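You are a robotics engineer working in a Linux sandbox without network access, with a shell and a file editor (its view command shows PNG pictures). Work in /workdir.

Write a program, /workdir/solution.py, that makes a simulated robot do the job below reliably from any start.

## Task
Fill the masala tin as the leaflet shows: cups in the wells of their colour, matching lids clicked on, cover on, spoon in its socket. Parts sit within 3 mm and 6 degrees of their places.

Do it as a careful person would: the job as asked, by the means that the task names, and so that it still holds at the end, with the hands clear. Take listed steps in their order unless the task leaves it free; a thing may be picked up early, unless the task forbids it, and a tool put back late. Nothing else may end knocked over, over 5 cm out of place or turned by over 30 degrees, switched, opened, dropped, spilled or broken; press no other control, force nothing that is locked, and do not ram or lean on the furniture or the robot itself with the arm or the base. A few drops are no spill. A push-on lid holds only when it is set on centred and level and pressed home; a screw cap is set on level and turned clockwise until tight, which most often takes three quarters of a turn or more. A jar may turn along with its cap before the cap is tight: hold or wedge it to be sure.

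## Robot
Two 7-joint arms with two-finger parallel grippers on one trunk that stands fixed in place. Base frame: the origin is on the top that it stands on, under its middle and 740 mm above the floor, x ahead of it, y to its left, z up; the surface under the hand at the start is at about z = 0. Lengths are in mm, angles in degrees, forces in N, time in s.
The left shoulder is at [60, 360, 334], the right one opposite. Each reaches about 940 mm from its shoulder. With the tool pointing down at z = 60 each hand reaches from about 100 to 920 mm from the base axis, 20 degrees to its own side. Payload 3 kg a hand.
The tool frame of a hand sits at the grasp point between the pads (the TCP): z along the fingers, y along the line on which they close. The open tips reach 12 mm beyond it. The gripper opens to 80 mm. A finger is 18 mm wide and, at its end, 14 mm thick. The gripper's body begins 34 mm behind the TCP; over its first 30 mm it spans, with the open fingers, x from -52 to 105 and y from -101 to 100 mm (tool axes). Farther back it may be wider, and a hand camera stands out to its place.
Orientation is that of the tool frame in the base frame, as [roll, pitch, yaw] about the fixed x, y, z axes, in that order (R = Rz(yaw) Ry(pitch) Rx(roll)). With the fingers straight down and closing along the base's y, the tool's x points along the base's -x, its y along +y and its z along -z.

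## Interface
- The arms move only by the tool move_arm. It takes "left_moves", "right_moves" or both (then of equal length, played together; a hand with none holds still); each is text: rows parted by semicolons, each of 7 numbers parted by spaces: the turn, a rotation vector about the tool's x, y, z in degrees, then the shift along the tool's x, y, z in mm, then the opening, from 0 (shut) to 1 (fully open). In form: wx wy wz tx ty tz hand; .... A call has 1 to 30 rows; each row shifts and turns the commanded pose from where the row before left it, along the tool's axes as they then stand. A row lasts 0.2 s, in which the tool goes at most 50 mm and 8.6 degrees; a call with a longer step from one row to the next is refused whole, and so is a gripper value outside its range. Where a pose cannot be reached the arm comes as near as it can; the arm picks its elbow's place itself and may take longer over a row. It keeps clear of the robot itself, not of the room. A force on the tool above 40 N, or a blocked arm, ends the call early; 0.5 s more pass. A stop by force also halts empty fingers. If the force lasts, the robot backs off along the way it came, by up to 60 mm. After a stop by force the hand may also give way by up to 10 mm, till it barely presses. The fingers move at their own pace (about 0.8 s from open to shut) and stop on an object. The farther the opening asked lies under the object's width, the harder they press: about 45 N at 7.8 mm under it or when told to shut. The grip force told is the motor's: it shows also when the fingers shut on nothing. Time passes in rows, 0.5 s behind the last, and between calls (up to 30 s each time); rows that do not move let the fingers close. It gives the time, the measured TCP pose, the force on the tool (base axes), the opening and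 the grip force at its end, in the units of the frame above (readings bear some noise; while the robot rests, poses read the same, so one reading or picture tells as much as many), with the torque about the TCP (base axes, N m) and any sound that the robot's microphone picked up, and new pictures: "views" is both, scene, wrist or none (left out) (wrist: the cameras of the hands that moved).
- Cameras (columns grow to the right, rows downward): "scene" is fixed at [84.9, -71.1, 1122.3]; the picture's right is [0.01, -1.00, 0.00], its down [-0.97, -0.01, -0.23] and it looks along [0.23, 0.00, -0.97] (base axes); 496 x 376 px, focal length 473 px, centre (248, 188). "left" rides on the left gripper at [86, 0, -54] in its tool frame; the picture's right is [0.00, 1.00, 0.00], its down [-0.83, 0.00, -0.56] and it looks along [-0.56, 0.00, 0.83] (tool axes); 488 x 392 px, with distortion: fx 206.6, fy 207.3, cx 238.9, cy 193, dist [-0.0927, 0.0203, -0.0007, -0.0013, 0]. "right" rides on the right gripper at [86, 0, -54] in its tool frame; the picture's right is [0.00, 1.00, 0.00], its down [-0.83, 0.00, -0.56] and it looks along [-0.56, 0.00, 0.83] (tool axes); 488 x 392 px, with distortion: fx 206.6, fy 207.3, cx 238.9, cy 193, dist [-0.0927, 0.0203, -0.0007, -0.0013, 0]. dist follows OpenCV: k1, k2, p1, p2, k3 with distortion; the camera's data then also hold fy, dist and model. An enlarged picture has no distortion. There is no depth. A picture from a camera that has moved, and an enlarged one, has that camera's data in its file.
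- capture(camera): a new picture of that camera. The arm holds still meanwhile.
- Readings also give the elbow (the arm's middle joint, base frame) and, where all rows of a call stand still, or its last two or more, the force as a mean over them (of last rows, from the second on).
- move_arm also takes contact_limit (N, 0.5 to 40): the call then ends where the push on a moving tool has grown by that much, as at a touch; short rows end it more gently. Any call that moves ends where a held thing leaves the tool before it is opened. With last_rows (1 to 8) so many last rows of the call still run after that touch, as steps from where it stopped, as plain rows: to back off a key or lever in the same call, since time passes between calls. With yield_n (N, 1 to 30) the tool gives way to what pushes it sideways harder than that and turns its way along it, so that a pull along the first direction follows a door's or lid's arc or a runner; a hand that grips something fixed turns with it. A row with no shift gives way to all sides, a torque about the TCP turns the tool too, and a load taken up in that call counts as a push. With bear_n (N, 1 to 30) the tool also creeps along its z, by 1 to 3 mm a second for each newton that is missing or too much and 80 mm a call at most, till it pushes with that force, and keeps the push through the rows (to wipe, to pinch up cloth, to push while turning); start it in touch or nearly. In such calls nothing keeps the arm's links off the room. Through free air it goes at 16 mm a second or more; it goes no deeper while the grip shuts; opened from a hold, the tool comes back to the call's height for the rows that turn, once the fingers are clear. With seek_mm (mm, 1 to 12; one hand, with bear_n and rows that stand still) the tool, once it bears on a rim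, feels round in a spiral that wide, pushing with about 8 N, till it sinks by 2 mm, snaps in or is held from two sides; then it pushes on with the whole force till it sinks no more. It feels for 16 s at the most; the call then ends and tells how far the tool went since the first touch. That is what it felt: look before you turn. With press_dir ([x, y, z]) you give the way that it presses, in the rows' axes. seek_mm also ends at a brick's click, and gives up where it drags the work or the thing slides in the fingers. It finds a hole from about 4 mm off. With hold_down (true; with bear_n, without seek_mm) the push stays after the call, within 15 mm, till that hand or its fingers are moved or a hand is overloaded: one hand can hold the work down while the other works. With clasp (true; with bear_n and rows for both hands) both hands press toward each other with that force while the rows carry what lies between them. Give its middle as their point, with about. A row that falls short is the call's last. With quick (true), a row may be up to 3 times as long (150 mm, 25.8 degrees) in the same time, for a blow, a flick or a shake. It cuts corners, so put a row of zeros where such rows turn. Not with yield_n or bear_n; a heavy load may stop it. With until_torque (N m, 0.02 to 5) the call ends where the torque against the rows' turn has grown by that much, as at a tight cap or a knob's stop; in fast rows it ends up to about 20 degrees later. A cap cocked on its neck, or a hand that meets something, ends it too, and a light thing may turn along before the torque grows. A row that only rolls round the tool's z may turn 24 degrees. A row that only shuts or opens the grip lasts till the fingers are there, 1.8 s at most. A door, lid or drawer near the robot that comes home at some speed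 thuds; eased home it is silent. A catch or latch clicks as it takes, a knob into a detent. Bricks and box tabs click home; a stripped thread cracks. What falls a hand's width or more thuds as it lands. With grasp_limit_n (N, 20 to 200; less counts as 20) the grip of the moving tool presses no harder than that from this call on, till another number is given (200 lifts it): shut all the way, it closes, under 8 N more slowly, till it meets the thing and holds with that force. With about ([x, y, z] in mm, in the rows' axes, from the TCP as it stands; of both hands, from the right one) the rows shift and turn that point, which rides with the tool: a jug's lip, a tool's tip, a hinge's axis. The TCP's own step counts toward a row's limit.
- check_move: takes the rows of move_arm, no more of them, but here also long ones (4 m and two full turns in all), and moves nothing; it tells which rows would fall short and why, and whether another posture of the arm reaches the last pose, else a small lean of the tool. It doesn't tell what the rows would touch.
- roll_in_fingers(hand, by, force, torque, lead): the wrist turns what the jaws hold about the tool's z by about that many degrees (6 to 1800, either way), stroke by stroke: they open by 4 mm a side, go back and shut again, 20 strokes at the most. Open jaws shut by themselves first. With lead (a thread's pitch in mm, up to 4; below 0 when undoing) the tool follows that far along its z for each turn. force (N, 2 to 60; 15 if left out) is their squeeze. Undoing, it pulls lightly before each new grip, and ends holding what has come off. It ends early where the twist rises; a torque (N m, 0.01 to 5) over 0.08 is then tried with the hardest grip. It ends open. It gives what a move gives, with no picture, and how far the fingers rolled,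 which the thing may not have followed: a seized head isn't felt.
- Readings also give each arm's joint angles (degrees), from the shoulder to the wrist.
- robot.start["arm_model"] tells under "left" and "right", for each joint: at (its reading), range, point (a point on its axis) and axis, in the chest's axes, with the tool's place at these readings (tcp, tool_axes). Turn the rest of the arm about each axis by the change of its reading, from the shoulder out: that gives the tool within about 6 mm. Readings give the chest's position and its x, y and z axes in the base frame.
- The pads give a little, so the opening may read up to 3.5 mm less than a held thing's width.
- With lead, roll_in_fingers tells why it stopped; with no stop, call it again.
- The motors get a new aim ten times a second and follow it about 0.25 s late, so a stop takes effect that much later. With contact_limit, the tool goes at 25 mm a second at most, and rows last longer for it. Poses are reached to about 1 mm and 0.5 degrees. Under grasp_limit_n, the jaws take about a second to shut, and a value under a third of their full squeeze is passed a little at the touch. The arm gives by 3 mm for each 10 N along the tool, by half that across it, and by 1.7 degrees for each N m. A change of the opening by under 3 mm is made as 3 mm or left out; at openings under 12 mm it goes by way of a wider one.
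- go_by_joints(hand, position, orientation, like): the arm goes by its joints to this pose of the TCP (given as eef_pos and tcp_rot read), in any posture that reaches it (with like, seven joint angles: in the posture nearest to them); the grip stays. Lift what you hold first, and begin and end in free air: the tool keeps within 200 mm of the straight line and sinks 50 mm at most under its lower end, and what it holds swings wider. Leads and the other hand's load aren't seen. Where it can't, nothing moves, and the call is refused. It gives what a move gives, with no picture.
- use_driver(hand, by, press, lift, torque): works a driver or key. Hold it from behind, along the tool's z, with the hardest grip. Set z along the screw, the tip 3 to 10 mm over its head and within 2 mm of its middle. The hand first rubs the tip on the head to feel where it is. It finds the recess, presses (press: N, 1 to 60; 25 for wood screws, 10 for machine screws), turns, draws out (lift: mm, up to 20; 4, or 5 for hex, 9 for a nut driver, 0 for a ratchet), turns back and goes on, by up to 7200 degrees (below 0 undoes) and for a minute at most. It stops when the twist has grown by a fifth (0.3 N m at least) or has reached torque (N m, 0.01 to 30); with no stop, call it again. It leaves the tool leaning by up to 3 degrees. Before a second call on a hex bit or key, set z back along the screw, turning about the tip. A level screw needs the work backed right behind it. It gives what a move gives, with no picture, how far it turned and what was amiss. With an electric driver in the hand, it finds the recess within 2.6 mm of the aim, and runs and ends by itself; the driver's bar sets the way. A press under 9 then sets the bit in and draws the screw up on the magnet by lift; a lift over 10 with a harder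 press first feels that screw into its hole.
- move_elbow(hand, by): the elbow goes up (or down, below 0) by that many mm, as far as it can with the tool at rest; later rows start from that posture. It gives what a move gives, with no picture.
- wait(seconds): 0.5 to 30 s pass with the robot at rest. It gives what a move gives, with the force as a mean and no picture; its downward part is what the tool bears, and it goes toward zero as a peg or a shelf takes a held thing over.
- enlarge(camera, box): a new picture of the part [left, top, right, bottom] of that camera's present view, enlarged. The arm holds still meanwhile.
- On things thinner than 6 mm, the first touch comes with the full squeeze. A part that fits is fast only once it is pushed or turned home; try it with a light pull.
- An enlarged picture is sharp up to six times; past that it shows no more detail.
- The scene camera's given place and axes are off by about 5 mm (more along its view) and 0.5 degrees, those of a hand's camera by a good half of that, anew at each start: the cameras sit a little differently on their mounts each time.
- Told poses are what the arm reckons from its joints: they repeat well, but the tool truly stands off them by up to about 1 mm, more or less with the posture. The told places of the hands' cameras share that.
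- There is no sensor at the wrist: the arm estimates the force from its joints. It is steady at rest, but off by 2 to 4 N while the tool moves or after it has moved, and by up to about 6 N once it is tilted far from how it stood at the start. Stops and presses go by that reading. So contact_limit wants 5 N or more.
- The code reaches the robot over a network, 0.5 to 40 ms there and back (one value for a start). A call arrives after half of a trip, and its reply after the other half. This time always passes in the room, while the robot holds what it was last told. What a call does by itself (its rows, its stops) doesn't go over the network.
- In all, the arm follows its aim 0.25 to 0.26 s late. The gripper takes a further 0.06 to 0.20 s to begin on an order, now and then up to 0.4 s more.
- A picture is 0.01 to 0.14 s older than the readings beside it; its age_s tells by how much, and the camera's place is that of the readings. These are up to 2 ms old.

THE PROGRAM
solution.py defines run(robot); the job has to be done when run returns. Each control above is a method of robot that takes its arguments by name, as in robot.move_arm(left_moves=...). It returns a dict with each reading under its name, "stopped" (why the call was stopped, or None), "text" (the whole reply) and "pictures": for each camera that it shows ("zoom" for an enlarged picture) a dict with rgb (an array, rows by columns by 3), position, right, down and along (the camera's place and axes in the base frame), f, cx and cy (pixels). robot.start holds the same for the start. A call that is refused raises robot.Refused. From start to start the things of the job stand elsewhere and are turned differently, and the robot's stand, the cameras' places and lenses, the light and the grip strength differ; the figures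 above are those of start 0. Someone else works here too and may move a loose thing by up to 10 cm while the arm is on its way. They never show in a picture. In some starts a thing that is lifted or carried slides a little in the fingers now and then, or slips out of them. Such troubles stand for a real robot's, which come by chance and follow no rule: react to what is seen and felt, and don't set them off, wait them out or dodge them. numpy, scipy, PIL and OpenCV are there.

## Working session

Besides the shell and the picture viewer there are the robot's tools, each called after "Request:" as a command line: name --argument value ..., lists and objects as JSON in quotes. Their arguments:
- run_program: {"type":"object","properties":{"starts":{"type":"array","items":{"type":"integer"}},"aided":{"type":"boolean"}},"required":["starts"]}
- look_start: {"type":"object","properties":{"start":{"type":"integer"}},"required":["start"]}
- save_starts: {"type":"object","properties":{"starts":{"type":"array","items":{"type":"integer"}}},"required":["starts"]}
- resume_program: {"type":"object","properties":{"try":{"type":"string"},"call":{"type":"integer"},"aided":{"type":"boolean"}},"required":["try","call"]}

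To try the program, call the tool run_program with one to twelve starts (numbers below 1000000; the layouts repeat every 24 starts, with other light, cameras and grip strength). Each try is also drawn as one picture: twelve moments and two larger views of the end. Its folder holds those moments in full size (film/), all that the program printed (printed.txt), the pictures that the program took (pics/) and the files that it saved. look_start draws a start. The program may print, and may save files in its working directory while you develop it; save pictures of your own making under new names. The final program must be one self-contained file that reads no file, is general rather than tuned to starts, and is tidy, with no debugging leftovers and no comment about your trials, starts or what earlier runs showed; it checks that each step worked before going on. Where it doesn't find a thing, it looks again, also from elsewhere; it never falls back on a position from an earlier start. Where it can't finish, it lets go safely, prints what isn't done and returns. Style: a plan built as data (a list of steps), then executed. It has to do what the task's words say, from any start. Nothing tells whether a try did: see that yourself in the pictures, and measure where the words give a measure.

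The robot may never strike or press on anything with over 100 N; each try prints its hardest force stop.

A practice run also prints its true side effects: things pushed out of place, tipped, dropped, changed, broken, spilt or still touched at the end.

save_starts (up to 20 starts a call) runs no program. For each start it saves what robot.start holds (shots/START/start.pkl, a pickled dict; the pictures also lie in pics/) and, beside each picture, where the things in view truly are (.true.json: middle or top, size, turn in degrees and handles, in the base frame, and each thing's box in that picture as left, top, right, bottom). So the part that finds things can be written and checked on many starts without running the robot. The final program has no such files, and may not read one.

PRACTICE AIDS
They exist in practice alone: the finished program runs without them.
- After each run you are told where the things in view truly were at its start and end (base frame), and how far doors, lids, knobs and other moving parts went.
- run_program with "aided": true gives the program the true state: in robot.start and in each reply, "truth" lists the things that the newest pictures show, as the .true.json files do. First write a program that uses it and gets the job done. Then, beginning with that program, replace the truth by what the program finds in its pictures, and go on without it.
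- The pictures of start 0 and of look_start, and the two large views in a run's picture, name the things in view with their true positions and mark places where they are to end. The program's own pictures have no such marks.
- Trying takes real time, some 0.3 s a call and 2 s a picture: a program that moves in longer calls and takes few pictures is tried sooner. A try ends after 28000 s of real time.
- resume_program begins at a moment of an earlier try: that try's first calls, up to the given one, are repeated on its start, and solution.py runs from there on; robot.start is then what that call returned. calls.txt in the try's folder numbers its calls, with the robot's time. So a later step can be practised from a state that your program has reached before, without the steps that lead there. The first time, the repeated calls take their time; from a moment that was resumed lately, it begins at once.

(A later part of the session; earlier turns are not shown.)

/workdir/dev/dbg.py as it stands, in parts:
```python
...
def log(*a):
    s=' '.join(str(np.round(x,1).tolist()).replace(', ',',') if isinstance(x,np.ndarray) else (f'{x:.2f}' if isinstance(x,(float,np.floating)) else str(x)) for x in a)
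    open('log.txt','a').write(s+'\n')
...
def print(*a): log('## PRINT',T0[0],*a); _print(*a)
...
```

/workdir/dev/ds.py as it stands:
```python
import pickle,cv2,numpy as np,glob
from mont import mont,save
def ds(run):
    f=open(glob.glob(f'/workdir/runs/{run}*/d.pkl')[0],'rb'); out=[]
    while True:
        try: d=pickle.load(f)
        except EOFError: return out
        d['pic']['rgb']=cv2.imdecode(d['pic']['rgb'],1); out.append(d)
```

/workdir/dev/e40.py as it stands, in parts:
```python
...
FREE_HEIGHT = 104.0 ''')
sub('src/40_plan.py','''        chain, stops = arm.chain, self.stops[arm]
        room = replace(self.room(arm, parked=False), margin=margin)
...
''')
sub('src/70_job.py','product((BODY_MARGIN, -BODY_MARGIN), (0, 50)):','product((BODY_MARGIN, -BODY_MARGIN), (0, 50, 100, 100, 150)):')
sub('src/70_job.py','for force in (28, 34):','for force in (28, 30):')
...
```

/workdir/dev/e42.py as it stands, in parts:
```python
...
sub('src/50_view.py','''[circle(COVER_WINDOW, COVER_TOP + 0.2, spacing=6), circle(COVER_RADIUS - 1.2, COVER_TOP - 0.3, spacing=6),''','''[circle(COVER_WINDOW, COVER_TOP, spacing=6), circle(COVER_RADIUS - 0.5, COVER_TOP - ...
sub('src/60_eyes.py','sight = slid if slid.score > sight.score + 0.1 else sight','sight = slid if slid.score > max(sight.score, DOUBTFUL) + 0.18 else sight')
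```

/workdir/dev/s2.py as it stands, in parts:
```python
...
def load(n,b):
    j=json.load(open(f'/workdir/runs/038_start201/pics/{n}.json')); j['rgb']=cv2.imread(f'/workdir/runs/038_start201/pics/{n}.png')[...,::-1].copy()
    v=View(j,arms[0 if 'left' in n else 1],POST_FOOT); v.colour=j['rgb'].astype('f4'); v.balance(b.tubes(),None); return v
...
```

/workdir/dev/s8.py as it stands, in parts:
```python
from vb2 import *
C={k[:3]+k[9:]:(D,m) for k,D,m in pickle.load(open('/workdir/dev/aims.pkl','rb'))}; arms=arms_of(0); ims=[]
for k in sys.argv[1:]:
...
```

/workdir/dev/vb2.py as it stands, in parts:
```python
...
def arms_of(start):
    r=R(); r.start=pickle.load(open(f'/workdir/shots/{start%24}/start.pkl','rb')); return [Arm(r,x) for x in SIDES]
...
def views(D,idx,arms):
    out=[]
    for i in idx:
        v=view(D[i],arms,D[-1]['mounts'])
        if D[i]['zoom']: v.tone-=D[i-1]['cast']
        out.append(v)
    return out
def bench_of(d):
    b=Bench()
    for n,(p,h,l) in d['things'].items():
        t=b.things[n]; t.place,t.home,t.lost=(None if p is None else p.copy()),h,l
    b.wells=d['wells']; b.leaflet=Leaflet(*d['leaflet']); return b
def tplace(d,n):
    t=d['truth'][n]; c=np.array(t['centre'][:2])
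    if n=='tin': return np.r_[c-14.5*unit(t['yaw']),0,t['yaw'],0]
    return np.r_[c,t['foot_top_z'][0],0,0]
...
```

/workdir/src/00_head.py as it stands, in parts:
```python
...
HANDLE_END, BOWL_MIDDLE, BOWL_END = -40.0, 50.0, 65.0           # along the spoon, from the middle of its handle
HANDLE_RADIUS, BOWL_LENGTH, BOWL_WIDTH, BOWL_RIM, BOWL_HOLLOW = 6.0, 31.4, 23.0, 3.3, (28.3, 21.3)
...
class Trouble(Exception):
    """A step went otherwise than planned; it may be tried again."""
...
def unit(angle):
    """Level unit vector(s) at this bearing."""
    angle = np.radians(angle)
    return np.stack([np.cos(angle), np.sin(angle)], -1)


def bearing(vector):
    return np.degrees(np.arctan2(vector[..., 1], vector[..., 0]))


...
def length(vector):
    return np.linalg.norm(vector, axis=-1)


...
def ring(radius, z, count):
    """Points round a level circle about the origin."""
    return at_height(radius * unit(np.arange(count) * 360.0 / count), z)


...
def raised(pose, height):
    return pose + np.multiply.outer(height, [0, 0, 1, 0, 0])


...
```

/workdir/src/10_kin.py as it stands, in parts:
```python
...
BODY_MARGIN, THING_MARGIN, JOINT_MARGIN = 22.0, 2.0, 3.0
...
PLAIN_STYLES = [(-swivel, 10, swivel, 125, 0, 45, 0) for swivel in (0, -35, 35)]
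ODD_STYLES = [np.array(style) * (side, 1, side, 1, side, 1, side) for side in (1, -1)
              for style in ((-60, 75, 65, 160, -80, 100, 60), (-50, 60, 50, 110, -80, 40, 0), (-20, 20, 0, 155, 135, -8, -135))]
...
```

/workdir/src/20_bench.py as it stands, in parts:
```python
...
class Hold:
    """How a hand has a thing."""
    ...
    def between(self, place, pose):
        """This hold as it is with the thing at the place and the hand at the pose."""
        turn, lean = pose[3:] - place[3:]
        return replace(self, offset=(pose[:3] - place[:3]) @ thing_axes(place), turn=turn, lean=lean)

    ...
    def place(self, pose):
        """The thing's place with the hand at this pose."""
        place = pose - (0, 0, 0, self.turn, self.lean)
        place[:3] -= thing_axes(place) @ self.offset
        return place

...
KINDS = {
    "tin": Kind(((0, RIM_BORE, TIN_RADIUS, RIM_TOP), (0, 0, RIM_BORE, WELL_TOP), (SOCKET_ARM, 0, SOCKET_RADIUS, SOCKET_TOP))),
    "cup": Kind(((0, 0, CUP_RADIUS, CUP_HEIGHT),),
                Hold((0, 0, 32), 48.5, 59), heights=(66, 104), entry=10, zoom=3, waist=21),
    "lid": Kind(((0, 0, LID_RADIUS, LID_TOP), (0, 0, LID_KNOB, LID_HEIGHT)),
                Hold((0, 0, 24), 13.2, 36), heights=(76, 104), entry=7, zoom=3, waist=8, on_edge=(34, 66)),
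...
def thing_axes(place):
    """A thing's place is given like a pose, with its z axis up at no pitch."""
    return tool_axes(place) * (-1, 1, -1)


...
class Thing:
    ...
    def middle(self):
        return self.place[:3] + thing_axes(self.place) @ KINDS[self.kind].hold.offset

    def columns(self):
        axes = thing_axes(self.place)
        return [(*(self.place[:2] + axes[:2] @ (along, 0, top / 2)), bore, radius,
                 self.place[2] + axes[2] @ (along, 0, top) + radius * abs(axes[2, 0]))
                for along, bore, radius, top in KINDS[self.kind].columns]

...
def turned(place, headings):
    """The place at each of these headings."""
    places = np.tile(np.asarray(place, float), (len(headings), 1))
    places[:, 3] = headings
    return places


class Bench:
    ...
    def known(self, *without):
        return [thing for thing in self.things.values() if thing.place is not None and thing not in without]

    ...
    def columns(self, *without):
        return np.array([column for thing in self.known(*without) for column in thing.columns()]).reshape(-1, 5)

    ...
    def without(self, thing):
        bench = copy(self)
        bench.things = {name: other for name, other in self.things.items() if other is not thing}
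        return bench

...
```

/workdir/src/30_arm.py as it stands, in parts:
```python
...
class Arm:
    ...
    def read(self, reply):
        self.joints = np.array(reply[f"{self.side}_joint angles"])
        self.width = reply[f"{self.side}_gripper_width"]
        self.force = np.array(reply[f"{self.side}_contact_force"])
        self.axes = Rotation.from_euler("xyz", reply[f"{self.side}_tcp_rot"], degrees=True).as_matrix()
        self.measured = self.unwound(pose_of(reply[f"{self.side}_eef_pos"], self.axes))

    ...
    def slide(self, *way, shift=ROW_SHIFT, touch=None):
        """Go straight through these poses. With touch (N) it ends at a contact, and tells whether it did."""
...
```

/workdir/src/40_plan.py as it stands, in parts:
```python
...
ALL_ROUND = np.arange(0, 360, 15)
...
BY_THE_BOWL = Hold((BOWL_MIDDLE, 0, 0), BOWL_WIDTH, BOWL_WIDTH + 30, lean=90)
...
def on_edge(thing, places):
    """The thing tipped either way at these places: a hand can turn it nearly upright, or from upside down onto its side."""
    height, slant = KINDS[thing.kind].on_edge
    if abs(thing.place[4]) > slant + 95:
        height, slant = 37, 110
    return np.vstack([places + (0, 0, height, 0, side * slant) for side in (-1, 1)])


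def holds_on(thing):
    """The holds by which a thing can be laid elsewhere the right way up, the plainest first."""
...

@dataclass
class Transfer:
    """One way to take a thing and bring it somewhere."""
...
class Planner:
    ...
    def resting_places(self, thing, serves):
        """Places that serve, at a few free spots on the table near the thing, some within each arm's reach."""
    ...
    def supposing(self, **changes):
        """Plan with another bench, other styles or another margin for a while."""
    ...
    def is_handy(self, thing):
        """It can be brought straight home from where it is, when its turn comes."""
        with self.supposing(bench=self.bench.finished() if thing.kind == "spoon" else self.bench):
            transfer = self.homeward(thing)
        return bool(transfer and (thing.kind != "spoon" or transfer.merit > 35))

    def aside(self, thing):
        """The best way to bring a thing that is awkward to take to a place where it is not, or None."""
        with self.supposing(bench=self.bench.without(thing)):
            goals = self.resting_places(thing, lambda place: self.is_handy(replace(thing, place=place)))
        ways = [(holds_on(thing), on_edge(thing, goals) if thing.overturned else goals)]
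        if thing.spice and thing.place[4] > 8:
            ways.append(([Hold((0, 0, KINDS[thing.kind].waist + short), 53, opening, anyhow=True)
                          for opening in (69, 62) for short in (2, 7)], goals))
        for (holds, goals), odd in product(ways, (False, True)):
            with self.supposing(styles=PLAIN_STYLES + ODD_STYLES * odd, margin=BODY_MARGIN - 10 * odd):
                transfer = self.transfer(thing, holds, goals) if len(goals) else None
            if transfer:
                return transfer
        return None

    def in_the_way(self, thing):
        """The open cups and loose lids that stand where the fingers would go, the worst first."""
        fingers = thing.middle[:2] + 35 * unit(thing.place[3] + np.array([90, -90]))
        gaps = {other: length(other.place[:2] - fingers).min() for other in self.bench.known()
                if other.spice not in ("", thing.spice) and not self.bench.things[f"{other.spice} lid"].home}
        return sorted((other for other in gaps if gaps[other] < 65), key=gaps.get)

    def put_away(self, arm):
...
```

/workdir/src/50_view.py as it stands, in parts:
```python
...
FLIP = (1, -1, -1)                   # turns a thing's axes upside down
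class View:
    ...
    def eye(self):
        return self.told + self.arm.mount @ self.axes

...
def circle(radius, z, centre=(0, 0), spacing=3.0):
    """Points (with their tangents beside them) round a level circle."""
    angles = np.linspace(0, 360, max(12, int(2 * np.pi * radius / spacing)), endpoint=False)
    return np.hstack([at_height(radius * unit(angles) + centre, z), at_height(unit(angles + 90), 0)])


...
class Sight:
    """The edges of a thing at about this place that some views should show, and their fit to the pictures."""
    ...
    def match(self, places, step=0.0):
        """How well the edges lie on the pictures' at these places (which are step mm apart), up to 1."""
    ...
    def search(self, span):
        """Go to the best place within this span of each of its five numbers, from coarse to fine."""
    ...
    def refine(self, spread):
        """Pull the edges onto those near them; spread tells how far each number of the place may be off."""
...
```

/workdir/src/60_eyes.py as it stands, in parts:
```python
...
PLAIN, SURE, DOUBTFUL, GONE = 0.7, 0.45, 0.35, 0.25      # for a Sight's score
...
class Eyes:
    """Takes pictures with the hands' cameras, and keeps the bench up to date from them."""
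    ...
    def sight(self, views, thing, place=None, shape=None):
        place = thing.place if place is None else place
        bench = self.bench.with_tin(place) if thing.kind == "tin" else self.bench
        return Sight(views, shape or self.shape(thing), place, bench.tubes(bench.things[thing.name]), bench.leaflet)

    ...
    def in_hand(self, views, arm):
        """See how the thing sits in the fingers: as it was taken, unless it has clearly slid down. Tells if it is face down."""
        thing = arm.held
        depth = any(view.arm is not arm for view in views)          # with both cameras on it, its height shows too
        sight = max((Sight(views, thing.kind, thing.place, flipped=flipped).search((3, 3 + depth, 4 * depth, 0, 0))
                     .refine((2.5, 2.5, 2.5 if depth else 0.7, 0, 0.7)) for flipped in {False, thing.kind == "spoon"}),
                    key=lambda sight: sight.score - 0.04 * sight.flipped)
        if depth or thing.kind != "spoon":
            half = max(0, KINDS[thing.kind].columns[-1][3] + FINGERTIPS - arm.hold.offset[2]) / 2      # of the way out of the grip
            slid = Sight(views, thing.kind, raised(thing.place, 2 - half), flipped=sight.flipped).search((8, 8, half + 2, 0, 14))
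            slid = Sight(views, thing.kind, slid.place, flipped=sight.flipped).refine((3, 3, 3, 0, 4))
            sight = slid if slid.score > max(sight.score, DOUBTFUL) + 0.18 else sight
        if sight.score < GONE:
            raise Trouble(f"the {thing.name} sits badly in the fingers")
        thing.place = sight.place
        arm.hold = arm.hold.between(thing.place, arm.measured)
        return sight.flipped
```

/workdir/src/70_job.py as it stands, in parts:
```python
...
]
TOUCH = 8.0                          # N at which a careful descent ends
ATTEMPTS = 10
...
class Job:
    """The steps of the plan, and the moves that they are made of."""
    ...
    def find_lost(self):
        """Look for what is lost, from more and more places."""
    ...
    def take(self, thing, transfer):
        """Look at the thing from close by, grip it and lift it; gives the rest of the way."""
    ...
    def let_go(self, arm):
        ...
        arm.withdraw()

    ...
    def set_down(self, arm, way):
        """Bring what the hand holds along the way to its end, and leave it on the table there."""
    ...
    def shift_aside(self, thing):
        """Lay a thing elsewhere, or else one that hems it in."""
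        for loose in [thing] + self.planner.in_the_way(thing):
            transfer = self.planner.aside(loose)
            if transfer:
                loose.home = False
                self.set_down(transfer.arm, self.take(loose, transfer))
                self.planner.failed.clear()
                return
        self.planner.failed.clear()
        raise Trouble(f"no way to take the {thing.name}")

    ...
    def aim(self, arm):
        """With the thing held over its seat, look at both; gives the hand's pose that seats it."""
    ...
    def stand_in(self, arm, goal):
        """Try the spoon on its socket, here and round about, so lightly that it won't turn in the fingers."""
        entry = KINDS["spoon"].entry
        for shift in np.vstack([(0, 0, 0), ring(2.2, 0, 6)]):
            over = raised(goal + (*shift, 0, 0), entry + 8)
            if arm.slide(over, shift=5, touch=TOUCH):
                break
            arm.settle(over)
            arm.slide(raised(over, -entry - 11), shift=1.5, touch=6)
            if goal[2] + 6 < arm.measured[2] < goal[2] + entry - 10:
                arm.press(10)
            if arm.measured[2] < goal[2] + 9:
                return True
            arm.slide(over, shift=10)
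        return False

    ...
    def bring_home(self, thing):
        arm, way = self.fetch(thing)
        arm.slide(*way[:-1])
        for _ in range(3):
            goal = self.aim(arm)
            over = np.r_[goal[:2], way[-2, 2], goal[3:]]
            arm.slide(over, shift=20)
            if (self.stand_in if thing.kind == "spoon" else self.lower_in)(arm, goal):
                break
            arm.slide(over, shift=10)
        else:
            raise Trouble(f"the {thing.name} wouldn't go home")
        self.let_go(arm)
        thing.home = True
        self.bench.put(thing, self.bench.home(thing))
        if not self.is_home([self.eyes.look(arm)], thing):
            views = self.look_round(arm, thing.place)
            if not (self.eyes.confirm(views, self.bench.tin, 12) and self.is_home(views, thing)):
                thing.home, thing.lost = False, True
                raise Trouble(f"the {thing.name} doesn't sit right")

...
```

View /workdir/v/m.png

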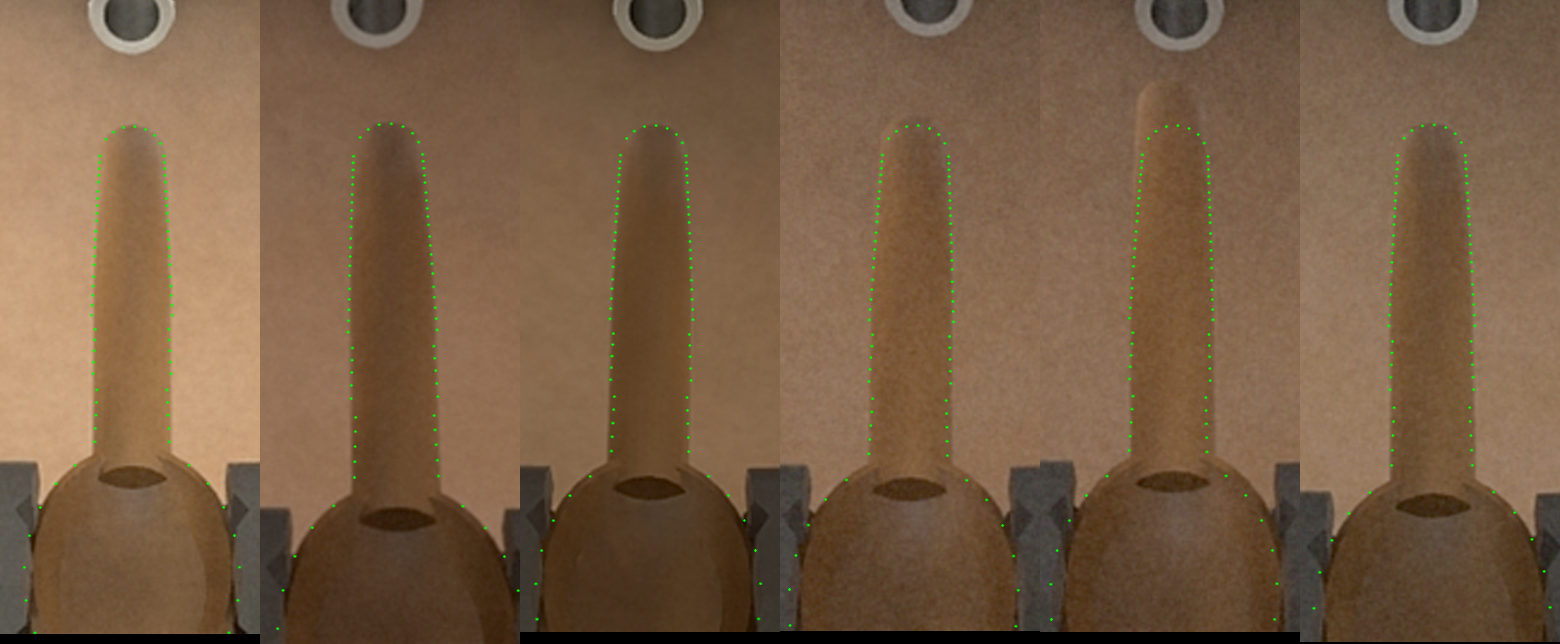

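```bash
cd /workdir; cat > dev/s9.py <<'E'
from vb2 import *
C=pickle.load(open('/workdir/dev/aims.pkl','rb')); arms=arms_of(0)
base=outline_of
def outline_of(kind,eye):
    if kind!='tip': return base(kind,eye)
    end = circle(HANDLE_RADIUS - 0.3, HANDLE_END + 0.3, spacing=0.7)[:, [2, 0, 1, 5, 3, 4]]
    return end[end[:, 1:3] @ unit(bearing(eye[1:])) * np.sign(eye[0] - HANDLE_END) > 1.5]
for k,D,m in C:
    D=[dict(d,pic=dict(d['pic'],rgb=cv2.imdecode(d['pic']['rgb'],1)),mounts=m) for d in D]
    V=views(D,[0,1],arms); d=D[0]; hold=replace(BY_THE_BOWL,offset=d['hold'][0],turn=d['hold'][1],lean=d['hold'][2]); t=d['truth']['spoon']
    b=bench_of(d); e=Eyes(arms,b); true=tplace(d,'tin')
    s=e.sight(V,b.tin).search((8,8,0,4,0)).refine((5,5,0,4,0)); so=e.sight(V,b.tin,s.place,shape='socket').refine((2,2,0,0,0))
    u=unit(true[3]); se=(so.place[:2]+132*unit(so.place[3])-true[:2]-132*u)@u
    f=max((Sight(V,'spoon',hold.place(d['pose']),flipped=f).search((3,3,0,0,0)).refine((2.5,2.5,.7,0,.7)) for f in (False,True)),key=lambda s:s.score-.04*s.flipped)
    h=hold.between(f.place,d['pose']); T=np.arange(-10,10.1,.2); P=np.array([replace(h,lean=h.lean+x).place(d['pose']) for x in T])
    S=Sight(V[1:],'tip',f.place).match(P,0.7); i=S.argmax(); second=S[np.abs(T-T[i])>1.5].max()
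    def rep(p):
        c=p[:3]+thing_axes(p)@(12.5,0,0); return f"{p[4]+90:5.1f} e{(c[:2]-t['centre'][:2])@u-se:4.1f}"
    print(k[1:3],k[9:].ljust(7),'T',t['tilt'],'|',rep(f.place),'|',rep(P[i]),f's{S[i]:.2f}/{second:.2f}',end='\n' if C[0] is None else '    ' if [c[0] for c in C].index(k)%2==0 else '\n')
E
dev/py s9.py
```

```text
30 41_133  T 0 |  -0.4 e-1.0 |   0.6 e-1.6 s0.08/0.07    30 42_126  T 1 |  -0.4 e 0.1 |   1.6 e-1.2 s0.11/0.07
30 42_128  T 4 |   0.1 e-0.5 |   2.5 e-2.1 s0.06/0.05    30 42_130  T 7 |   0.2 e-1.0 |   1.8 e-2.1 s0.09/0.07
30 42_139  T 0 |  -0.6 e 0.1 |   1.0 e-0.9 s0.08/0.07    30 43_143  T 0 |  -0.3 e 1.0 |   1.5 e-0.2 s0.07/0.06
30 44_127  T 0 |  -0.4 e-0.4 |   1.2 e-1.4 s0.08/0.06    30 45_128  T 1 |  -0.5 e 1.3 |   1.9 e-0.3 s0.06/0.04
30 46_130  T 0 |  -0.3 e 0.1 |   5.9 e-4.0 s0.06/0.06    30 47_132  T 1 |   0.0 e-1.3 |   2.2 e-2.8 s0.09/0.05
30 50_124  T 1 |  -0.4 e-1.9 |  -0.6 e-1.8 s0.08/0.06    31 41_38   T 0 |  -0.3 e 0.5 |   5.7 e-3.4 s0.06/0.05
31 41_40   T 1 |  -0.3 e 2.4 |  -3.7 e 4.6 s0.09/0.06    31 41_42   T 1 |  -0.3 e 2.3 |  -4.1 e 4.9 s0.09/0.06
31 42_33   T 1 |   0.1 e 2.4 |   2.5 e 0.9 s0.09/0.09    31 42_35   T 1 |  -0.4 e 5.4 |  -3.6 e 7.5 s0.08/0.06
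31 42_37   T 2 |  -0.2 e 5.0 |  -4.4 e 7.8 s0.11/0.05    31 46_27   T 0 |  -0.1 e-0.7 |   0.5 e-1.0 s0.07/0.07
31 46_29   T 0 |  -0.6 e-0.1 |  -4.8 e 2.8 s0.08/0.07    31 46_31   T 5 |  -0.4 e 2.5 |  -4.6 e 5.3 s0.09/0.08
31 46_33   T 8 |   0.3 e 3.1 |  -0.7 e 3.7 s0.08/0.07    31 46_35   T 8 |   0.3 e 6.7 |  -4.7 e10.0 s0.07/0.07
31 46_37   T 10 |   0.2 e10.6 |  -8.4 e16.2 s0.06/0.05    31 46_39   T 13 |   0.6 e11.9 |   0.2 e12.2 s0.06/0.06
31 46_41   T 14 |   0.0 e12.3 |  -4.0 e14.9 s0.11/0.07    31 47_37   T 0 |  -0.0 e-1.0 |   0.2 e-1.1 s0.08/0.07
31 47_39   T 1 |  -0.5 e 0.4 |  -5.7 e 3.9 s0.12/0.09    31 47_41   T 2 |  -0.4 e 0.9 |  -6.4 e 4.9 s0.10/0.09
31 47_43   T 3 |   0.2 e 0.9 |   1.8 e-0.1 s0.10/0.06    31 47_45   T 4 |   0.2 e 2.4 |  -4.4 e 5.4 s0.09/0.07
31 47_47   T 3 |   0.6 e 3.1 |  -5.8 e 7.3 s0.11/0.05    31 47_49   T 1 |   0.6 e 2.6 |   1.4 e 2.1 s0.09/0.07
31 47_51   T 1 |  -0.2 e 2.7 |  -5.8 e 6.4 s0.11/0.07    31 47_53   T 1 |  -0.2 e 2.4 |  -6.0 e 6.2 s0.13/0.06
31 50_28   T 1 |  -0.3 e-3.0 |  -0.1 e-3.2 s0.07/0.05    31 50_30   T 1 |  -0.2 e 1.7 |  -4.2 e 4.4 s0.08/0.06
31 50_32   T 2 |  -0.5 e-0.2 |  -9.1 e 5.6 s0.08/0.08    32 41_38   T 1 |   0.4 e 1.2 |   9.6 e-4.8 s0.09/0.08
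32 42_33   T 1 |  -0.0 e 0.8 |   1.4 e-0.1 s0.06/0.05    32 43_30   T 1 |   0.1 e 0.5 |   1.5 e-0.4 s0.08/0.06
32 44_27   T 1 |  -0.5 e-0.1 |   1.5 e-1.5 s0.10/0.07    32 46_40   T 1 |  -0.0 e-0.2 |  10.0 e-6.9 s0.07/0.06
32 47_43   T 1 |   0.2 e-1.1 |   1.0 e-1.7 s0.08/0.06    32 50_31   T 1 |  -0.4 e 0.3 |   9.6 e-6.4 s0.07/0.07
33 41_38   T 3 |  -0.0 e 1.7 |   2.6 e 0.0 s0.08/0.06    33 44_27   T 1 |  -0.2 e-0.1 |   0.8 e-0.8 s0.07/0.06
33 45_46   T 1 |  -0.3 e 0.1 |   2.7 e-1.9 s0.11/0.06    33 46_27   T 1 |  -0.5 e 0.6 |  -7.9 e 5.4 s0.06/0.05
33 47_43   T 1 |  -0.2 e-1.4 |   1.6 e-2.6 s0.09/0.06    33 50_67   T 1 |  -0.3 e-0.8 |  -0.5 e-0.7 s0.07/0.06
34 40_231  T 1 |  -0.5 e 3.6 |   0.3 e 3.0 s0.10/0.08    36 121_140 T 1 |   0.1 e 0.7 |   2.5 e-0.9 s0.08/0.04
36 123_146 T 1 |  -0.5 e 1.7 |   3.5 e-0.9 s0.09/0.05    36 124_135 T 1 |  -0.3 e 1.3 |   1.1 e 0.4 s0.06/0.05
36 126_141 T 1 |  -0.3 e 1.5 |   2.3 e-0.2 s0.08/0.07    36 130_129 T 0 |  -0.3 e 0.2 |   1.3 e-0.9 s0.07/0.05
36 131_133 T 3 |   0.0 e 3.8 |   3.6 e 1.5 s0.07/0.06    37 156_135 T 0 |  -0.5 e 4.1 |   1.5 e 2.7 s0.05/0.05
37 157_123 T 0 |  -0.6 e-1.0 |   6.2 e-5.5 s0.06/0.06    37 158_154 T 0 |   0.1 e 1.2 |  -7.9 e 6.3 s0.11/0.09
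37 159_133 T 0 |  -0.5 e-0.0 |   1.1 e-1.1 s0.10/0.07    37 160_136 T 0 |  -0.3 e 4.0 |   2.1 e 2.4 s0.09/0.06
37 161_141 T 0 |  -0.7 e 0.7 |   1.5 e-0.8 s0.10/0.06    37 162_126 T 1 |  -0.3 e 0.2 |   0.7 e-0.5 s0.07/0.06
37 163_144 T 1 |  -0.4 e 0.8 |   1.8 e-0.7 s0.08/0.06    37 164_117 T 1 |  -0.4 e 0.7 |   1.0 e-0.3 s0.07/0.06
37 165_143 T 1 |  -0.2 e 1.3 |   0.8 e 0.7 s0.08/0.07    37 166_130 T 1 |  -0.3 e 0.2 |   1.5 e-1.0 s0.09/0.06
37 167_126 T 0 |   0.1 e 1.1 |   1.5 e 0.1 s0.10/0.05    39 193_137 T 1 |  -0.5 e 1.9 |   2.3 e 0.0 s0.07/0.07
39 193_139 T 4 |   0.1 e 3.3 |  -1.7 e 4.6 s0.06/0.06    39 193_141 T 6 |   0.3 e 6.5 |   2.1 e 5.3 s0.09/0.05
39 193_156 T 1 |  -0.0 e 1.7 |  -0.6 e 2.1 s0.06/0.06    39 193_158 T 3 |  -0.1 e 3.2 |   0.9 e 2.5 s0.06/0.06
39 193_160 T 6 |  -0.1 e 5.9 |   1.7 e 4.6 s0.07/0.06    39 193_175 T 1 |  -0.0 e 1.3 |   5.4 e-2.3 s0.06/0.06
39 197_141 T 1 |  -0.7 e 0.7 |   1.9 e-1.1 s0.06/0.05    39 201_140 T 0 |  -0.4 e 0.4 |   1.8 e-1.0 s0.09/0.06
```

```bash
cd /workdir; sed -i "s/^for k,D,m in C:/Sight.__init__.__globals__['outline_of']=outline_of\nfor k,D,m in C:/" dev/s9.py; dev/py s9.py
```

```text
30 41_133  T 0 |  -0.4 e-1.0 |  -0.6 e-0.8 s0.48/0.15    30 42_126  T 1 |  -0.4 e 0.1 |  -0.6 e 0.3 s0.26/0.19
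30 42_128  T 4 |   0.1 e-0.5 |  -3.7 e 2.0 s0.17/0.05    30 42_130  T 7 |   0.2 e-1.0 |  -6.8 e 3.6 s0.22/0.07
30 42_139  T 0 |  -0.6 e 0.1 |  -0.6 e 0.1 s0.30/0.23    30 43_143  T 0 |  -0.3 e 1.0 |  -0.3 e 1.0 s0.39/0.28
30 44_127  T 0 |  -0.4 e-0.4 |  -0.2 e-0.5 s0.36/0.27    30 45_128  T 1 |  -0.5 e 1.3 |  -3.3 e 3.2 s0.20/0.18
30 46_130  T 0 |  -0.3 e 0.1 |  -4.3 e 2.8 s0.23/0.18    30 47_132  T 1 |   0.0 e-1.3 |   0.0 e-1.3 s0.50/0.22
30 50_124  T 1 |  -0.4 e-1.9 |  -0.4 e-1.9 s0.26/0.21    31 41_38   T 0 |  -0.3 e 0.5 |  -0.3 e 0.5 s0.54/0.21
31 41_40   T 1 |  -0.3 e 2.4 |  -3.1 e 4.3 s0.63/0.31    31 41_42   T 1 |  -0.3 e 2.3 |  -3.3 e 4.3 s0.72/0.40
31 42_33   T 1 |   0.1 e 2.4 |   0.7 e 2.1 s0.25/0.18    31 42_35   T 1 |  -0.4 e 5.4 |  -2.4 e 6.7 s0.75/0.06
31 42_37   T 2 |  -0.2 e 5.0 |  -3.6 e 7.2 s0.71/0.43    31 46_27   T 0 |  -0.1 e-0.7 |   0.5 e-1.0 s0.25/0.19
31 46_29   T 0 |  -0.6 e-0.1 |  -3.4 e 1.8 s0.76/0.38    31 46_31   T 5 |  -0.4 e 2.5 |  -4.4 e 5.2 s0.76/0.38
31 46_33   T 8 |   0.3 e 3.1 |   4.7 e 0.2 s0.26/0.17    31 46_35   T 8 |   0.3 e 6.7 |  -2.1 e 8.3 s0.53/0.20
31 46_37   T 10 |   0.2 e10.6 |  -0.2 e10.8 s0.70/0.08    31 46_39   T 13 |   0.6 e11.9 |  10.6 e 5.4 s0.22/0.17
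31 46_41   T 14 |   0.0 e12.3 |   6.4 e 8.1 s0.12/0.09    31 47_37   T 0 |  -0.0 e-1.0 |  -0.0 e-1.0 s0.62/0.19
31 47_39   T 1 |  -0.5 e 0.4 |  -4.1 e 2.8 s0.75/0.41    31 47_41   T 2 |  -0.4 e 0.9 |  -5.6 e 4.4 s0.77/0.40
31 47_43   T 3 |   0.2 e 0.9 |  -0.8 e 1.6 s0.16/0.08    31 47_45   T 4 |   0.2 e 2.4 |   9.4 e-3.7 s0.41/0.22
31 47_47   T 3 |   0.6 e 3.1 |  -4.6 e 6.5 s0.50/0.39    31 47_49   T 1 |   0.6 e 2.6 |   1.4 e 2.1 s0.48/0.25
31 47_51   T 1 |  -0.2 e 2.7 |  -4.4 e 5.5 s0.76/0.43    31 47_53   T 1 |  -0.2 e 2.4 |  -5.0 e 5.6 s0.75/0.42
31 50_28   T 1 |  -0.3 e-3.0 |  -0.5 e-2.9 s0.37/0.16    31 50_30   T 1 |  -0.2 e 1.7 |  -3.4 e 3.8 s0.68/0.24
31 50_32   T 2 |  -0.5 e-0.2 |  -6.9 e 4.1 s0.68/0.38    32 41_38   T 1 |   0.4 e 1.2 |   0.4 e 1.2 s0.53/0.19
32 42_33   T 1 |  -0.0 e 0.8 |  -2.0 e 2.2 s0.22/0.20    32 43_30   T 1 |   0.1 e 0.5 |   0.3 e 0.4 s0.42/0.25
32 44_27   T 1 |  -0.5 e-0.1 |  -0.3 e-0.2 s0.36/0.28    32 46_40   T 1 |  -0.0 e-0.2 |   0.4 e-0.4 s0.24/0.13
32 47_43   T 1 |   0.2 e-1.1 |   0.2 e-1.1 s0.50/0.19    32 50_31   T 1 |  -0.4 e 0.3 |  -0.0 e 0.1 s0.24/0.21
33 41_38   T 3 |  -0.0 e 1.7 |   0.4 e 1.5 s0.15/0.06    33 44_27   T 1 |  -0.2 e-0.1 |  -4.4 e 2.7 s0.24/0.23
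33 45_46   T 1 |  -0.3 e 0.1 |  -0.1 e-0.0 s0.29/0.19    33 46_27   T 1 |  -0.5 e 0.6 |  -6.3 e 4.4 s0.16/0.16
33 47_43   T 1 |  -0.2 e-1.4 |  -0.2 e-1.4 s0.47/0.26    33 50_67   T 1 |  -0.3 e-0.8 |  -0.1 e-1.0 s0.37/0.20
34 40_231  T 1 |  -0.5 e 3.6 |  -0.5 e 3.6 s0.53/0.16    36 121_140 T 1 |   0.1 e 0.7 |   0.3 e 0.6 s0.68/0.28
36 123_146 T 1 |  -0.5 e 1.7 |  -1.7 e 2.5 s0.24/0.17    36 124_135 T 1 |  -0.3 e 1.3 |  -0.3 e 1.3 s0.31/0.24
36 126_141 T 1 |  -0.3 e 1.5 |   0.1 e 1.2 s0.46/0.16    36 130_129 T 0 |  -0.3 e 0.2 |  -0.3 e 0.2 s0.60/0.20
36 131_133 T 3 |   0.0 e 3.8 |  -3.0 e 5.8 s0.41/0.22    37 156_135 T 0 |  -0.5 e 4.1 |  -0.3 e 3.9 s0.54/0.20
37 157_123 T 0 |  -0.6 e-1.0 |  -5.6 e 2.4 s0.27/0.22    37 158_154 T 0 |   0.1 e 1.2 |   0.7 e 0.8 s0.46/0.30
37 159_133 T 0 |  -0.5 e-0.0 |  -0.3 e-0.2 s0.32/0.20    37 160_136 T 0 |  -0.3 e 4.0 |  -0.1 e 3.9 s0.22/0.21
37 161_141 T 0 |  -0.7 e 0.7 |   8.3 e-5.5 s0.19/0.18    37 162_126 T 1 |  -0.3 e 0.2 |   8.9 e-6.0 s0.22/0.18
37 163_144 T 1 |  -0.4 e 0.8 |  -3.2 e 2.6 s0.20/0.18    37 164_117 T 1 |  -0.4 e 0.7 |  -0.2 e 0.5 s0.34/0.25
37 165_143 T 1 |  -0.2 e 1.3 |   0.0 e 1.2 s0.55/0.18    37 166_130 T 1 |  -0.3 e 0.2 |  -3.5 e 2.3 s0.25/0.22
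37 167_126 T 0 |   0.1 e 1.1 |   0.1 e 1.1 s0.22/0.18    39 193_137 T 1 |  -0.5 e 1.9 |  -1.5 e 2.6 s0.20/0.19
39 193_139 T 4 |   0.1 e 3.3 |  -4.1 e 6.2 s0.20/0.19    39 193_141 T 6 |   0.3 e 6.5 |   0.3 e 6.5 s0.19/0.18
39 193_156 T 1 |  -0.0 e 1.7 |   0.8 e 1.1 s0.21/0.19    39 193_158 T 3 |  -0.1 e 3.2 |   8.5 e-2.6 s0.21/0.17
39 193_160 T 6 |  -0.1 e 5.9 |   9.9 e-0.9 s0.21/0.20    39 193_175 T 1 |  -0.0 e 1.3 |  -2.4 e 2.9 s0.25/0.25
39 197_141 T 1 |  -0.7 e 0.7 |  -0.5 e 0.6 s0.24/0.23    39 201_140 T 0 |  -0.4 e 0.4 |  -0.4 e 0.4 s0.58/0.21
```

```bash
cd /workdir; cat > dev/s10.py <<'E'
from vb2 import *
C=pickle.load(open('/workdir/dev/aims.pkl','rb')); arms=arms_of(0); R=[]; last=None
for k,D,m in C:
    if k[:3]<'032' or D[0]['truth']['spoon']['tilt']>3 or k.split('_',2)[-1] in('158',) and '193' in k: continue
    D=[dict(d,pic=dict(d['pic'],rgb=cv2.imdecode(d['pic']['rgb'],1)),mounts=m) for d in D]
    V=views(D,[0,1],arms); d=D[0]; hold=replace(BY_THE_BOWL,offset=d['hold'][0],turn=d['hold'][1],lean=d['hold'][2]); t=d['truth']['spoon']
    b=bench_of(d); e=Eyes(arms,b); true=tplace(d,'tin')
    s=e.sight(V,b.tin).search((8,8,0,4,0)).refine((5,5,0,4,0)); so=e.sight(V,b.tin,s.place,shape='socket').refine((2,2,0,0,0))
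    u=unit(true[3]); se=(so.place[:2]+132*unit(so.place[3])-true[:2]-132*u)@u
    p0=hold.place(d['pose']); f=max((Sight(V,'spoon',p0,flipped=f).search((3,3,0,0,0)).refine((2.5,2.5,.7,0,.7)) for f in (False,True)),key=lambda s:s.score-.04*s.flipped)
    er=lambda p:((p[:3]+thing_axes(p)@(12.5,0,0))[:2]-t['centre'][:2])@u
    tip=lambda p:(p[:3]+thing_axes(p)@(-40,0,0))[:2]@u
    R.append((er(p0)-se,er(f.place)-se,se,tip(f.place)-tip(p0)))
    print(k[1:3],k[9:].ljust(7),t['tilt'],np.array(R[-1]),round(unit(d['pose'][3])@u),end='\n' if len(R)%2==0 else '     ')
R=np.array(R); print(); print(R.mean(0).round(2).tolist(),R.std(0).round(2).tolist(),((R[:,0]+R[:,1])/2).std())
E
dev/py s10.py
```

```text
32 41_38   1 [-1.   1.2 -0.5  2. ] 1     32 42_33   1 [-0.3  0.8 -0.8  1.3] 1
32 43_30   1 [ 0.5  0.5 -0.9 -0.1] 1     32 44_27   1 [ 0.7 -0.1 -1.3 -0.3] 1
32 46_40   1 [-1.  -0.2 -0.7  1. ] 1     32 47_43   1 [-0.2 -1.1 -0.5 -0.8] 1
32 50_31   1 [ 0.   0.3 -1.1  0.6] 1     33 41_38   3 [-1.3  1.7 -0.3  3. ] 1
33 44_27   1 [ 1.6 -0.1 -1.4 -1.4] 1     33 45_46   1 [ 0.   0.1 -0.2  0.1] 1
33 46_27   1 [-0.7  0.6 -0.5  1.6] 1     33 47_43   1 [ 0.  -1.4 -0.9 -1.2] 1
33 50_67   1 [ 0.  -0.8 -1.7 -0.7] 1     34 40_231  1 [ 2.5  3.6 -3.3  1.5] 1
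36 121_140 1 [-1.1  0.7 -0.9  1.9] 1     36 123_146 1 [ 0.8  1.7 -1.7  1.3] 1
36 124_135 1 [ 0.2  1.3 -0.8  1.6] 1     36 126_141 1 [-0.1  1.5  0.2  1.8] 1
36 130_129 0 [ 0.2  0.2 -1.3  0.3] 1     36 131_133 3 [ 1.4  3.8 -4.3  2.4] 1
37 156_135 0 [ 4.5  4.1 -5.  -0.1] 1     37 157_123 0 [-1.6 -1.   0.9  1.4] 1
37 158_154 0 [ 0.   1.2 -0.6  1. ] 1     37 159_133 0 [-2.2 -0.   1.3  2.8] 1
37 160_136 0 [ 2.8  4.  -4.   1.6] 1     37 161_141 0 [ 1.1  0.7 -0.8  0.3] 1
37 162_126 1 [ 0.3  0.2 -0.4 -0.2] 1     37 163_144 1 [ 0.7  0.8 -1.3  0.4] 1
37 164_117 1 [ 0.5  0.7 -0.5  0.4] 1     37 165_143 1 [-1.2  1.3 -0.1  2.6] 1
37 166_130 1 [ 0.3  0.2 -0.3  0.2] 1     37 167_126 0 [ 0.5  1.1 -0.2  0.7] 1
39 193_137 1 [ 0.2  1.9 -1.   2.4] 1     39 193_156 1 [ 0.9  1.7 -1.1  1. ] 1
39 193_175 1 [ 1.4  1.3 -1.1  0.1] 1     39 197_141 1 [-1.9  0.7 -0.3  3.1] 1
39 201_140 0 [-1.3  0.4  0.6  2.1] 1     
[0.2, 0.91, -0.98, 0.96] [1.32, 1.3, 1.29, 1.16] 1.1735299740985399
```

```bash
cd /workdir; python3 - <<'E'
import sys; sys.path.insert(0,'dev')
def sub(p,a,b):
    s=open(p).read(); assert s.count(a)==1,(p,a[:50],s.count(a)); open(p,'w').write(s.replace(a,b))
sub('src/60_eyes.py','''            sight = slid if slid.score > max(sight.score, DOUBTFUL) + 0.18 else sight
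''','''            sight = slid if slid.score > max(sight.score, DOUBTFUL) + 0.18 else sight
        else:           # along its line of sight one camera tells no better than was known, so go halfway
            ahead = unit(thing.place[3])
            sight.place[:2] -= ahead * (ahead @ (sight.place - thing.place)[:2]) / 2
''')
sub('src/60_eyes.py','''        if depth or thing.kind != "spoon":
''','''        if sight.score < GONE and not depth and thing.kind == "spoon":
            raise Trouble("X")
        if depth or thing.kind != "spoon":
''') if False else None
sub('src/70_job.py','''        for shift in np.vstack([(0, 0, 0), ring(2.2, 0, 6)]):
            over = raised(goal + (*shift, 0, 0), entry + 8)
''','''        for ahead, aside in SOCKET_TRIES:
            over = goal + (*ahead * unit(goal[3]) + aside * unit(goal[3] + 90), entry + 8, 0, 0)
''')
sub('src/70_job.py','''TOUCH = 8.0 ''','''# Where the spoon is tried on its socket, ahead of the aim and beside it: it is least sure along the camera's line of sight.
SOCKET_TRIES = ((0, 0), (2.3, 0), (-2.3, 0), (4.6, 0), (-4.6, 0), (1.2, 2), (1.2, -2))
TOUCH = 8.0 ''')
sub('src/70_job.py','''        for _ in range(3):
            goal = self.aim(arm)
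''','''        for _ in range(1 if thing.kind == "spoon" else 3):
            goal = self.aim(arm)
''')
sub('src/70_job.py','''        """Lay a thing elsewhere, or else one that hems it in."""
        for loose in [thing] + self.planner.in_the_way(thing):
            transfer = self.planner.aside(loose)
            if transfer:
                loose.home = False
                self.set_down(transfer.arm, self.take(loose, transfer))
''','''        """Lay a thing elsewhere, or else a loose one that hems it in; failing that, take it anyhow, or a cup out of its well."""
        near = self.planner.in_the_way(thing)
        for mover, anyhow in [(thing, False), *((other, False) for other in near if not other.home),
                              (thing, True), *((other, False) for other in near if other.home)]:
            transfer = self.planner.aside(mover, anyhow)
            if transfer:
                mover.home = False
                self.set_down(transfer.arm, self.take(mover, transfer))
''')
sub('src/40_plan.py','''    def aside(self, thing):
        """The best way to bring a thing that is awkward to take to a place where it is not, or None."""
        with self.supposing(bench=self.bench.without(thing)):
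            goals = self.resting_places(thing, lambda place: self.is_handy(replace(thing, place=place)))
        ways = [(holds_on(thing), on_edge(thing, goals) if thing.overturned else goals)]
        if thing.spice and thing.place[4] > 8:
            ways.append(([Hold((0, 0, KINDS[thing.kind].waist + short), 53, opening, anyhow=True)
                          for opening in (69, 62) for short in (2, 7)], goals))
        for (holds, goals), odd in product(ways, (False, True)):
            with self.supposing(styles=PLAIN_STYLES + ODD_STYLES * odd, margin=BODY_MARGIN - 10 * odd):
                transfer = self.transfer(thing, holds, goals) if len(goals) else None
            if transfer:
                return transfer
        return None

    def in_the_way(self, thing):
        """The open cups and loose lids that stand where the fingers would go, the worst first."""
        fingers = thing.middle[:2] + 35 * unit(thing.place[3] + np.array([90, -90]))
        gaps = {other: length(other.place[:2] - fingers).min() for other in self.bench.known()
                if other.spice not in ("", thing.spice) and not self.bench.things[f"{other.spice} lid"].home}
        return sorted((other for other in gaps if gaps[other] < 65), key=gaps.get)
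''','''    def aside(self, thing, anyhow=False):
        """The best way to bring a thing that is awkward to take to a place where it is not, or None."""
        holds = rough_holds_on(thing) if anyhow else holds_on(thing)
        if not holds:
            return None
        with self.supposing(bench=self.bench.without(thing)):
            goals = self.resting_places(thing, lambda place: self.is_handy(replace(thing, place=place)))
        goals = on_edge(thing, goals) if thing.overturned and not anyhow else goals
        for odd in (False, True) if len(goals) else ():
            with self.supposing(styles=PLAIN_STYLES + ODD_STYLES * odd, margin=BODY_MARGIN - 10 * odd):
                transfer = self.transfer(thing, holds, goals)
            if transfer:
                return transfer
        return None

    def in_the_way(self, thing):
        """The loose things and open cups that stand where the fingers would go, the worst first."""
        def is_open_cup(other):
            return other.kind == "cup" and other.spice != thing.spice and not self.bench.things[f"{other.spice} lid"].home

        fingers = thing.middle[:2] + 35 * unit(thing.place[3] + np.array([90, -90]))
        gaps = {other: min(length(fingers - (x, y)).min() - radius for x, y, _, radius, _ in other.columns())
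                for other in self.bench.known(thing, self.bench.tin) if not other.home or is_open_cup(other)}
        return sorted((other for other in gaps if gaps[other] < 40), key=gaps.get)
''')
sub('src/40_plan.py','''@dataclass
class Transfer:''','''def rough_holds_on(thing):
    """The holds from straight above by which a cup or lid that lies askew can be got out of a tight spot."""
    return [Hold((0, 0, KINDS[thing.kind].waist + short), 53, opening, anyhow=True)
            for opening in (69, 62) for short in (2, 7) if thing.spice and thing.place[4] > 8]


@dataclass
class Transfer:''')
E
sed -n '/def in_hand/,$p' src/60_eyes.py
cat > dev/flip.py <<'E'


# ==== practice only: lay each lid upside down, often next to another thing
DONE=set(); RNG=[]
_bring=Job.bring_home
def bring_home(self,thing):
    if thing.kind=='lid' and thing.name not in DONE:
        DONE.add(thing.name)
        if not RNG: RNG.append(np.random.default_rng(int(abs(self.arms[0].robot.start['left_eef_pos'][0]*1000+self.arms[0].robot.start['pictures']['scene']['position'][0]*977))))
        r=RNG[0]; b=self.bench; self.find_lost()
        for _ in range(6):
            loose=[t for t in b.known(thing) if not t.home]; o=loose[r.integers(len(loose))]
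            xy=o.place[:2]+(KINDS[o.kind].columns[0][2]+r.uniform(32,60))*unit(r.uniform(0,360))
            C=b.columns(thing)
            if (length(C[:,:2]-xy)-C[:,3]).min()<30 or xy[0]<170: continue
            P=turned(np.r_[xy,0,0,0],ALL_ROUND[::2]); goals=np.vstack([P+(0,0,42,0,s*104) for s in(-1,1)])
            holds=[h for h in holds_on(thing) if h.lean>=45]+[replace(h,lean=-h.lean,offset=h.offset*(-1,1,1)) for h in holds_on(thing) if h.lean>=45]
            tr=self.planner.transfer(thing,holds,goals)
            if tr:
                arm=tr.arm; way=self.take(thing,tr); arm.slide(*way); self.let_go(arm)
                thing.place=np.r_[thing.place[:2],0,0,0]; thing.lost=True; log('## FLIP',thing.name,xy,'by',o.name); raise Trouble('flipped')
    return _bring(self,thing)
Job.bring_home=bring_home
E
dev/mk.sh dev/dbg.py dev/flip.py
```

```text
    def in_hand(self, views, arm):
        """See how the thing sits in the fingers: as it was taken, unless it has clearly slid down. Tells if it is face down."""
        thing = arm.held
        depth = any(view.arm is not arm for view in views)          # with both cameras on it, its height shows too
        sight = max((Sight(views, thing.kind, thing.place, flipped=flipped).search((3, 3 + depth, 4 * depth, 0, 0))
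                     .refine((2.5, 2.5, 2.5 if depth else 0.7, 0, 0.7)) for flipped in {False, thing.kind == "spoon"}),
                    key=lambda sight: sight.score - 0.04 * sight.flipped)
        if depth or thing.kind != "spoon":
            half = max(0, KINDS[thing.kind].columns[-1][3] + FINGERTIPS - arm.hold.offset[2]) / 2      # of the way out of the grip
            slid = Sight(views, thing.kind, raised(thing.place, 2 - half), flipped=sight.flipped).search((8, 8, half + 2, 0, 14))
            slid = Sight(views, thing.kind, slid.place, flipped=sight.flipped).refine((3, 3, 3, 0, 4))
            sight = slid if slid.score > max(sight.score, DOUBTFUL) + 0.18 else sight
        else:           # along its line of sight one camera tells no better than was known, so go halfway
            ahead = unit(thing.place[3])
            sight.place[:2] -= ahead * (ahead @ (sight.place - thing.place)[:2]) / 2
        if sight.score < GONE:
            raise Trouble(f"the {thing.name} sits badly in the fingers")
        thing.place = sight.place
        arm.hold = arm.hold.between(thing.place, arm.measured)
        return sight.flipped
```

```bash
cd /workdir; python3 - <<'E'
def sub(p,a,b):
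    s=open(p).read(); assert s.count(a)==1,(p,a[:50],s.count(a)); open(p,'w').write(s.replace(a,b))
sub('src/60_eyes.py','''        else:           # along its line of sight one camera tells no better than was known, so go halfway
            ahead = unit(thing.place[3])
            sight.place[:2] -= ahead * (ahead @ (sight.place - thing.place)[:2]) / 2
        if sight.score < GONE:
            raise Trouble(f"the {thing.name} sits badly in the fingers")
''','''        if sight.score < GONE:
            raise Trouble(f"the {thing.name} sits badly in the fingers")
        if end_on:      # along its line of sight the camera tells no better than was known, so go halfway
            ahead = unit(thing.place[3])
            sight.place[:2] -= ahead * (ahead @ (sight.place - thing.place)[:2]) / 2
''')
sub('src/60_eyes.py','''        if depth or thing.kind != "spoon":
''','''        if not end_on:
''')
sub('src/60_eyes.py','''its height shows too
''','''its height shows too
        end_on = thing.kind == "spoon" and not depth
''')
E
dev/mk.sh dev/dbg.py dev/flip.py
```

```text
(no output)
```

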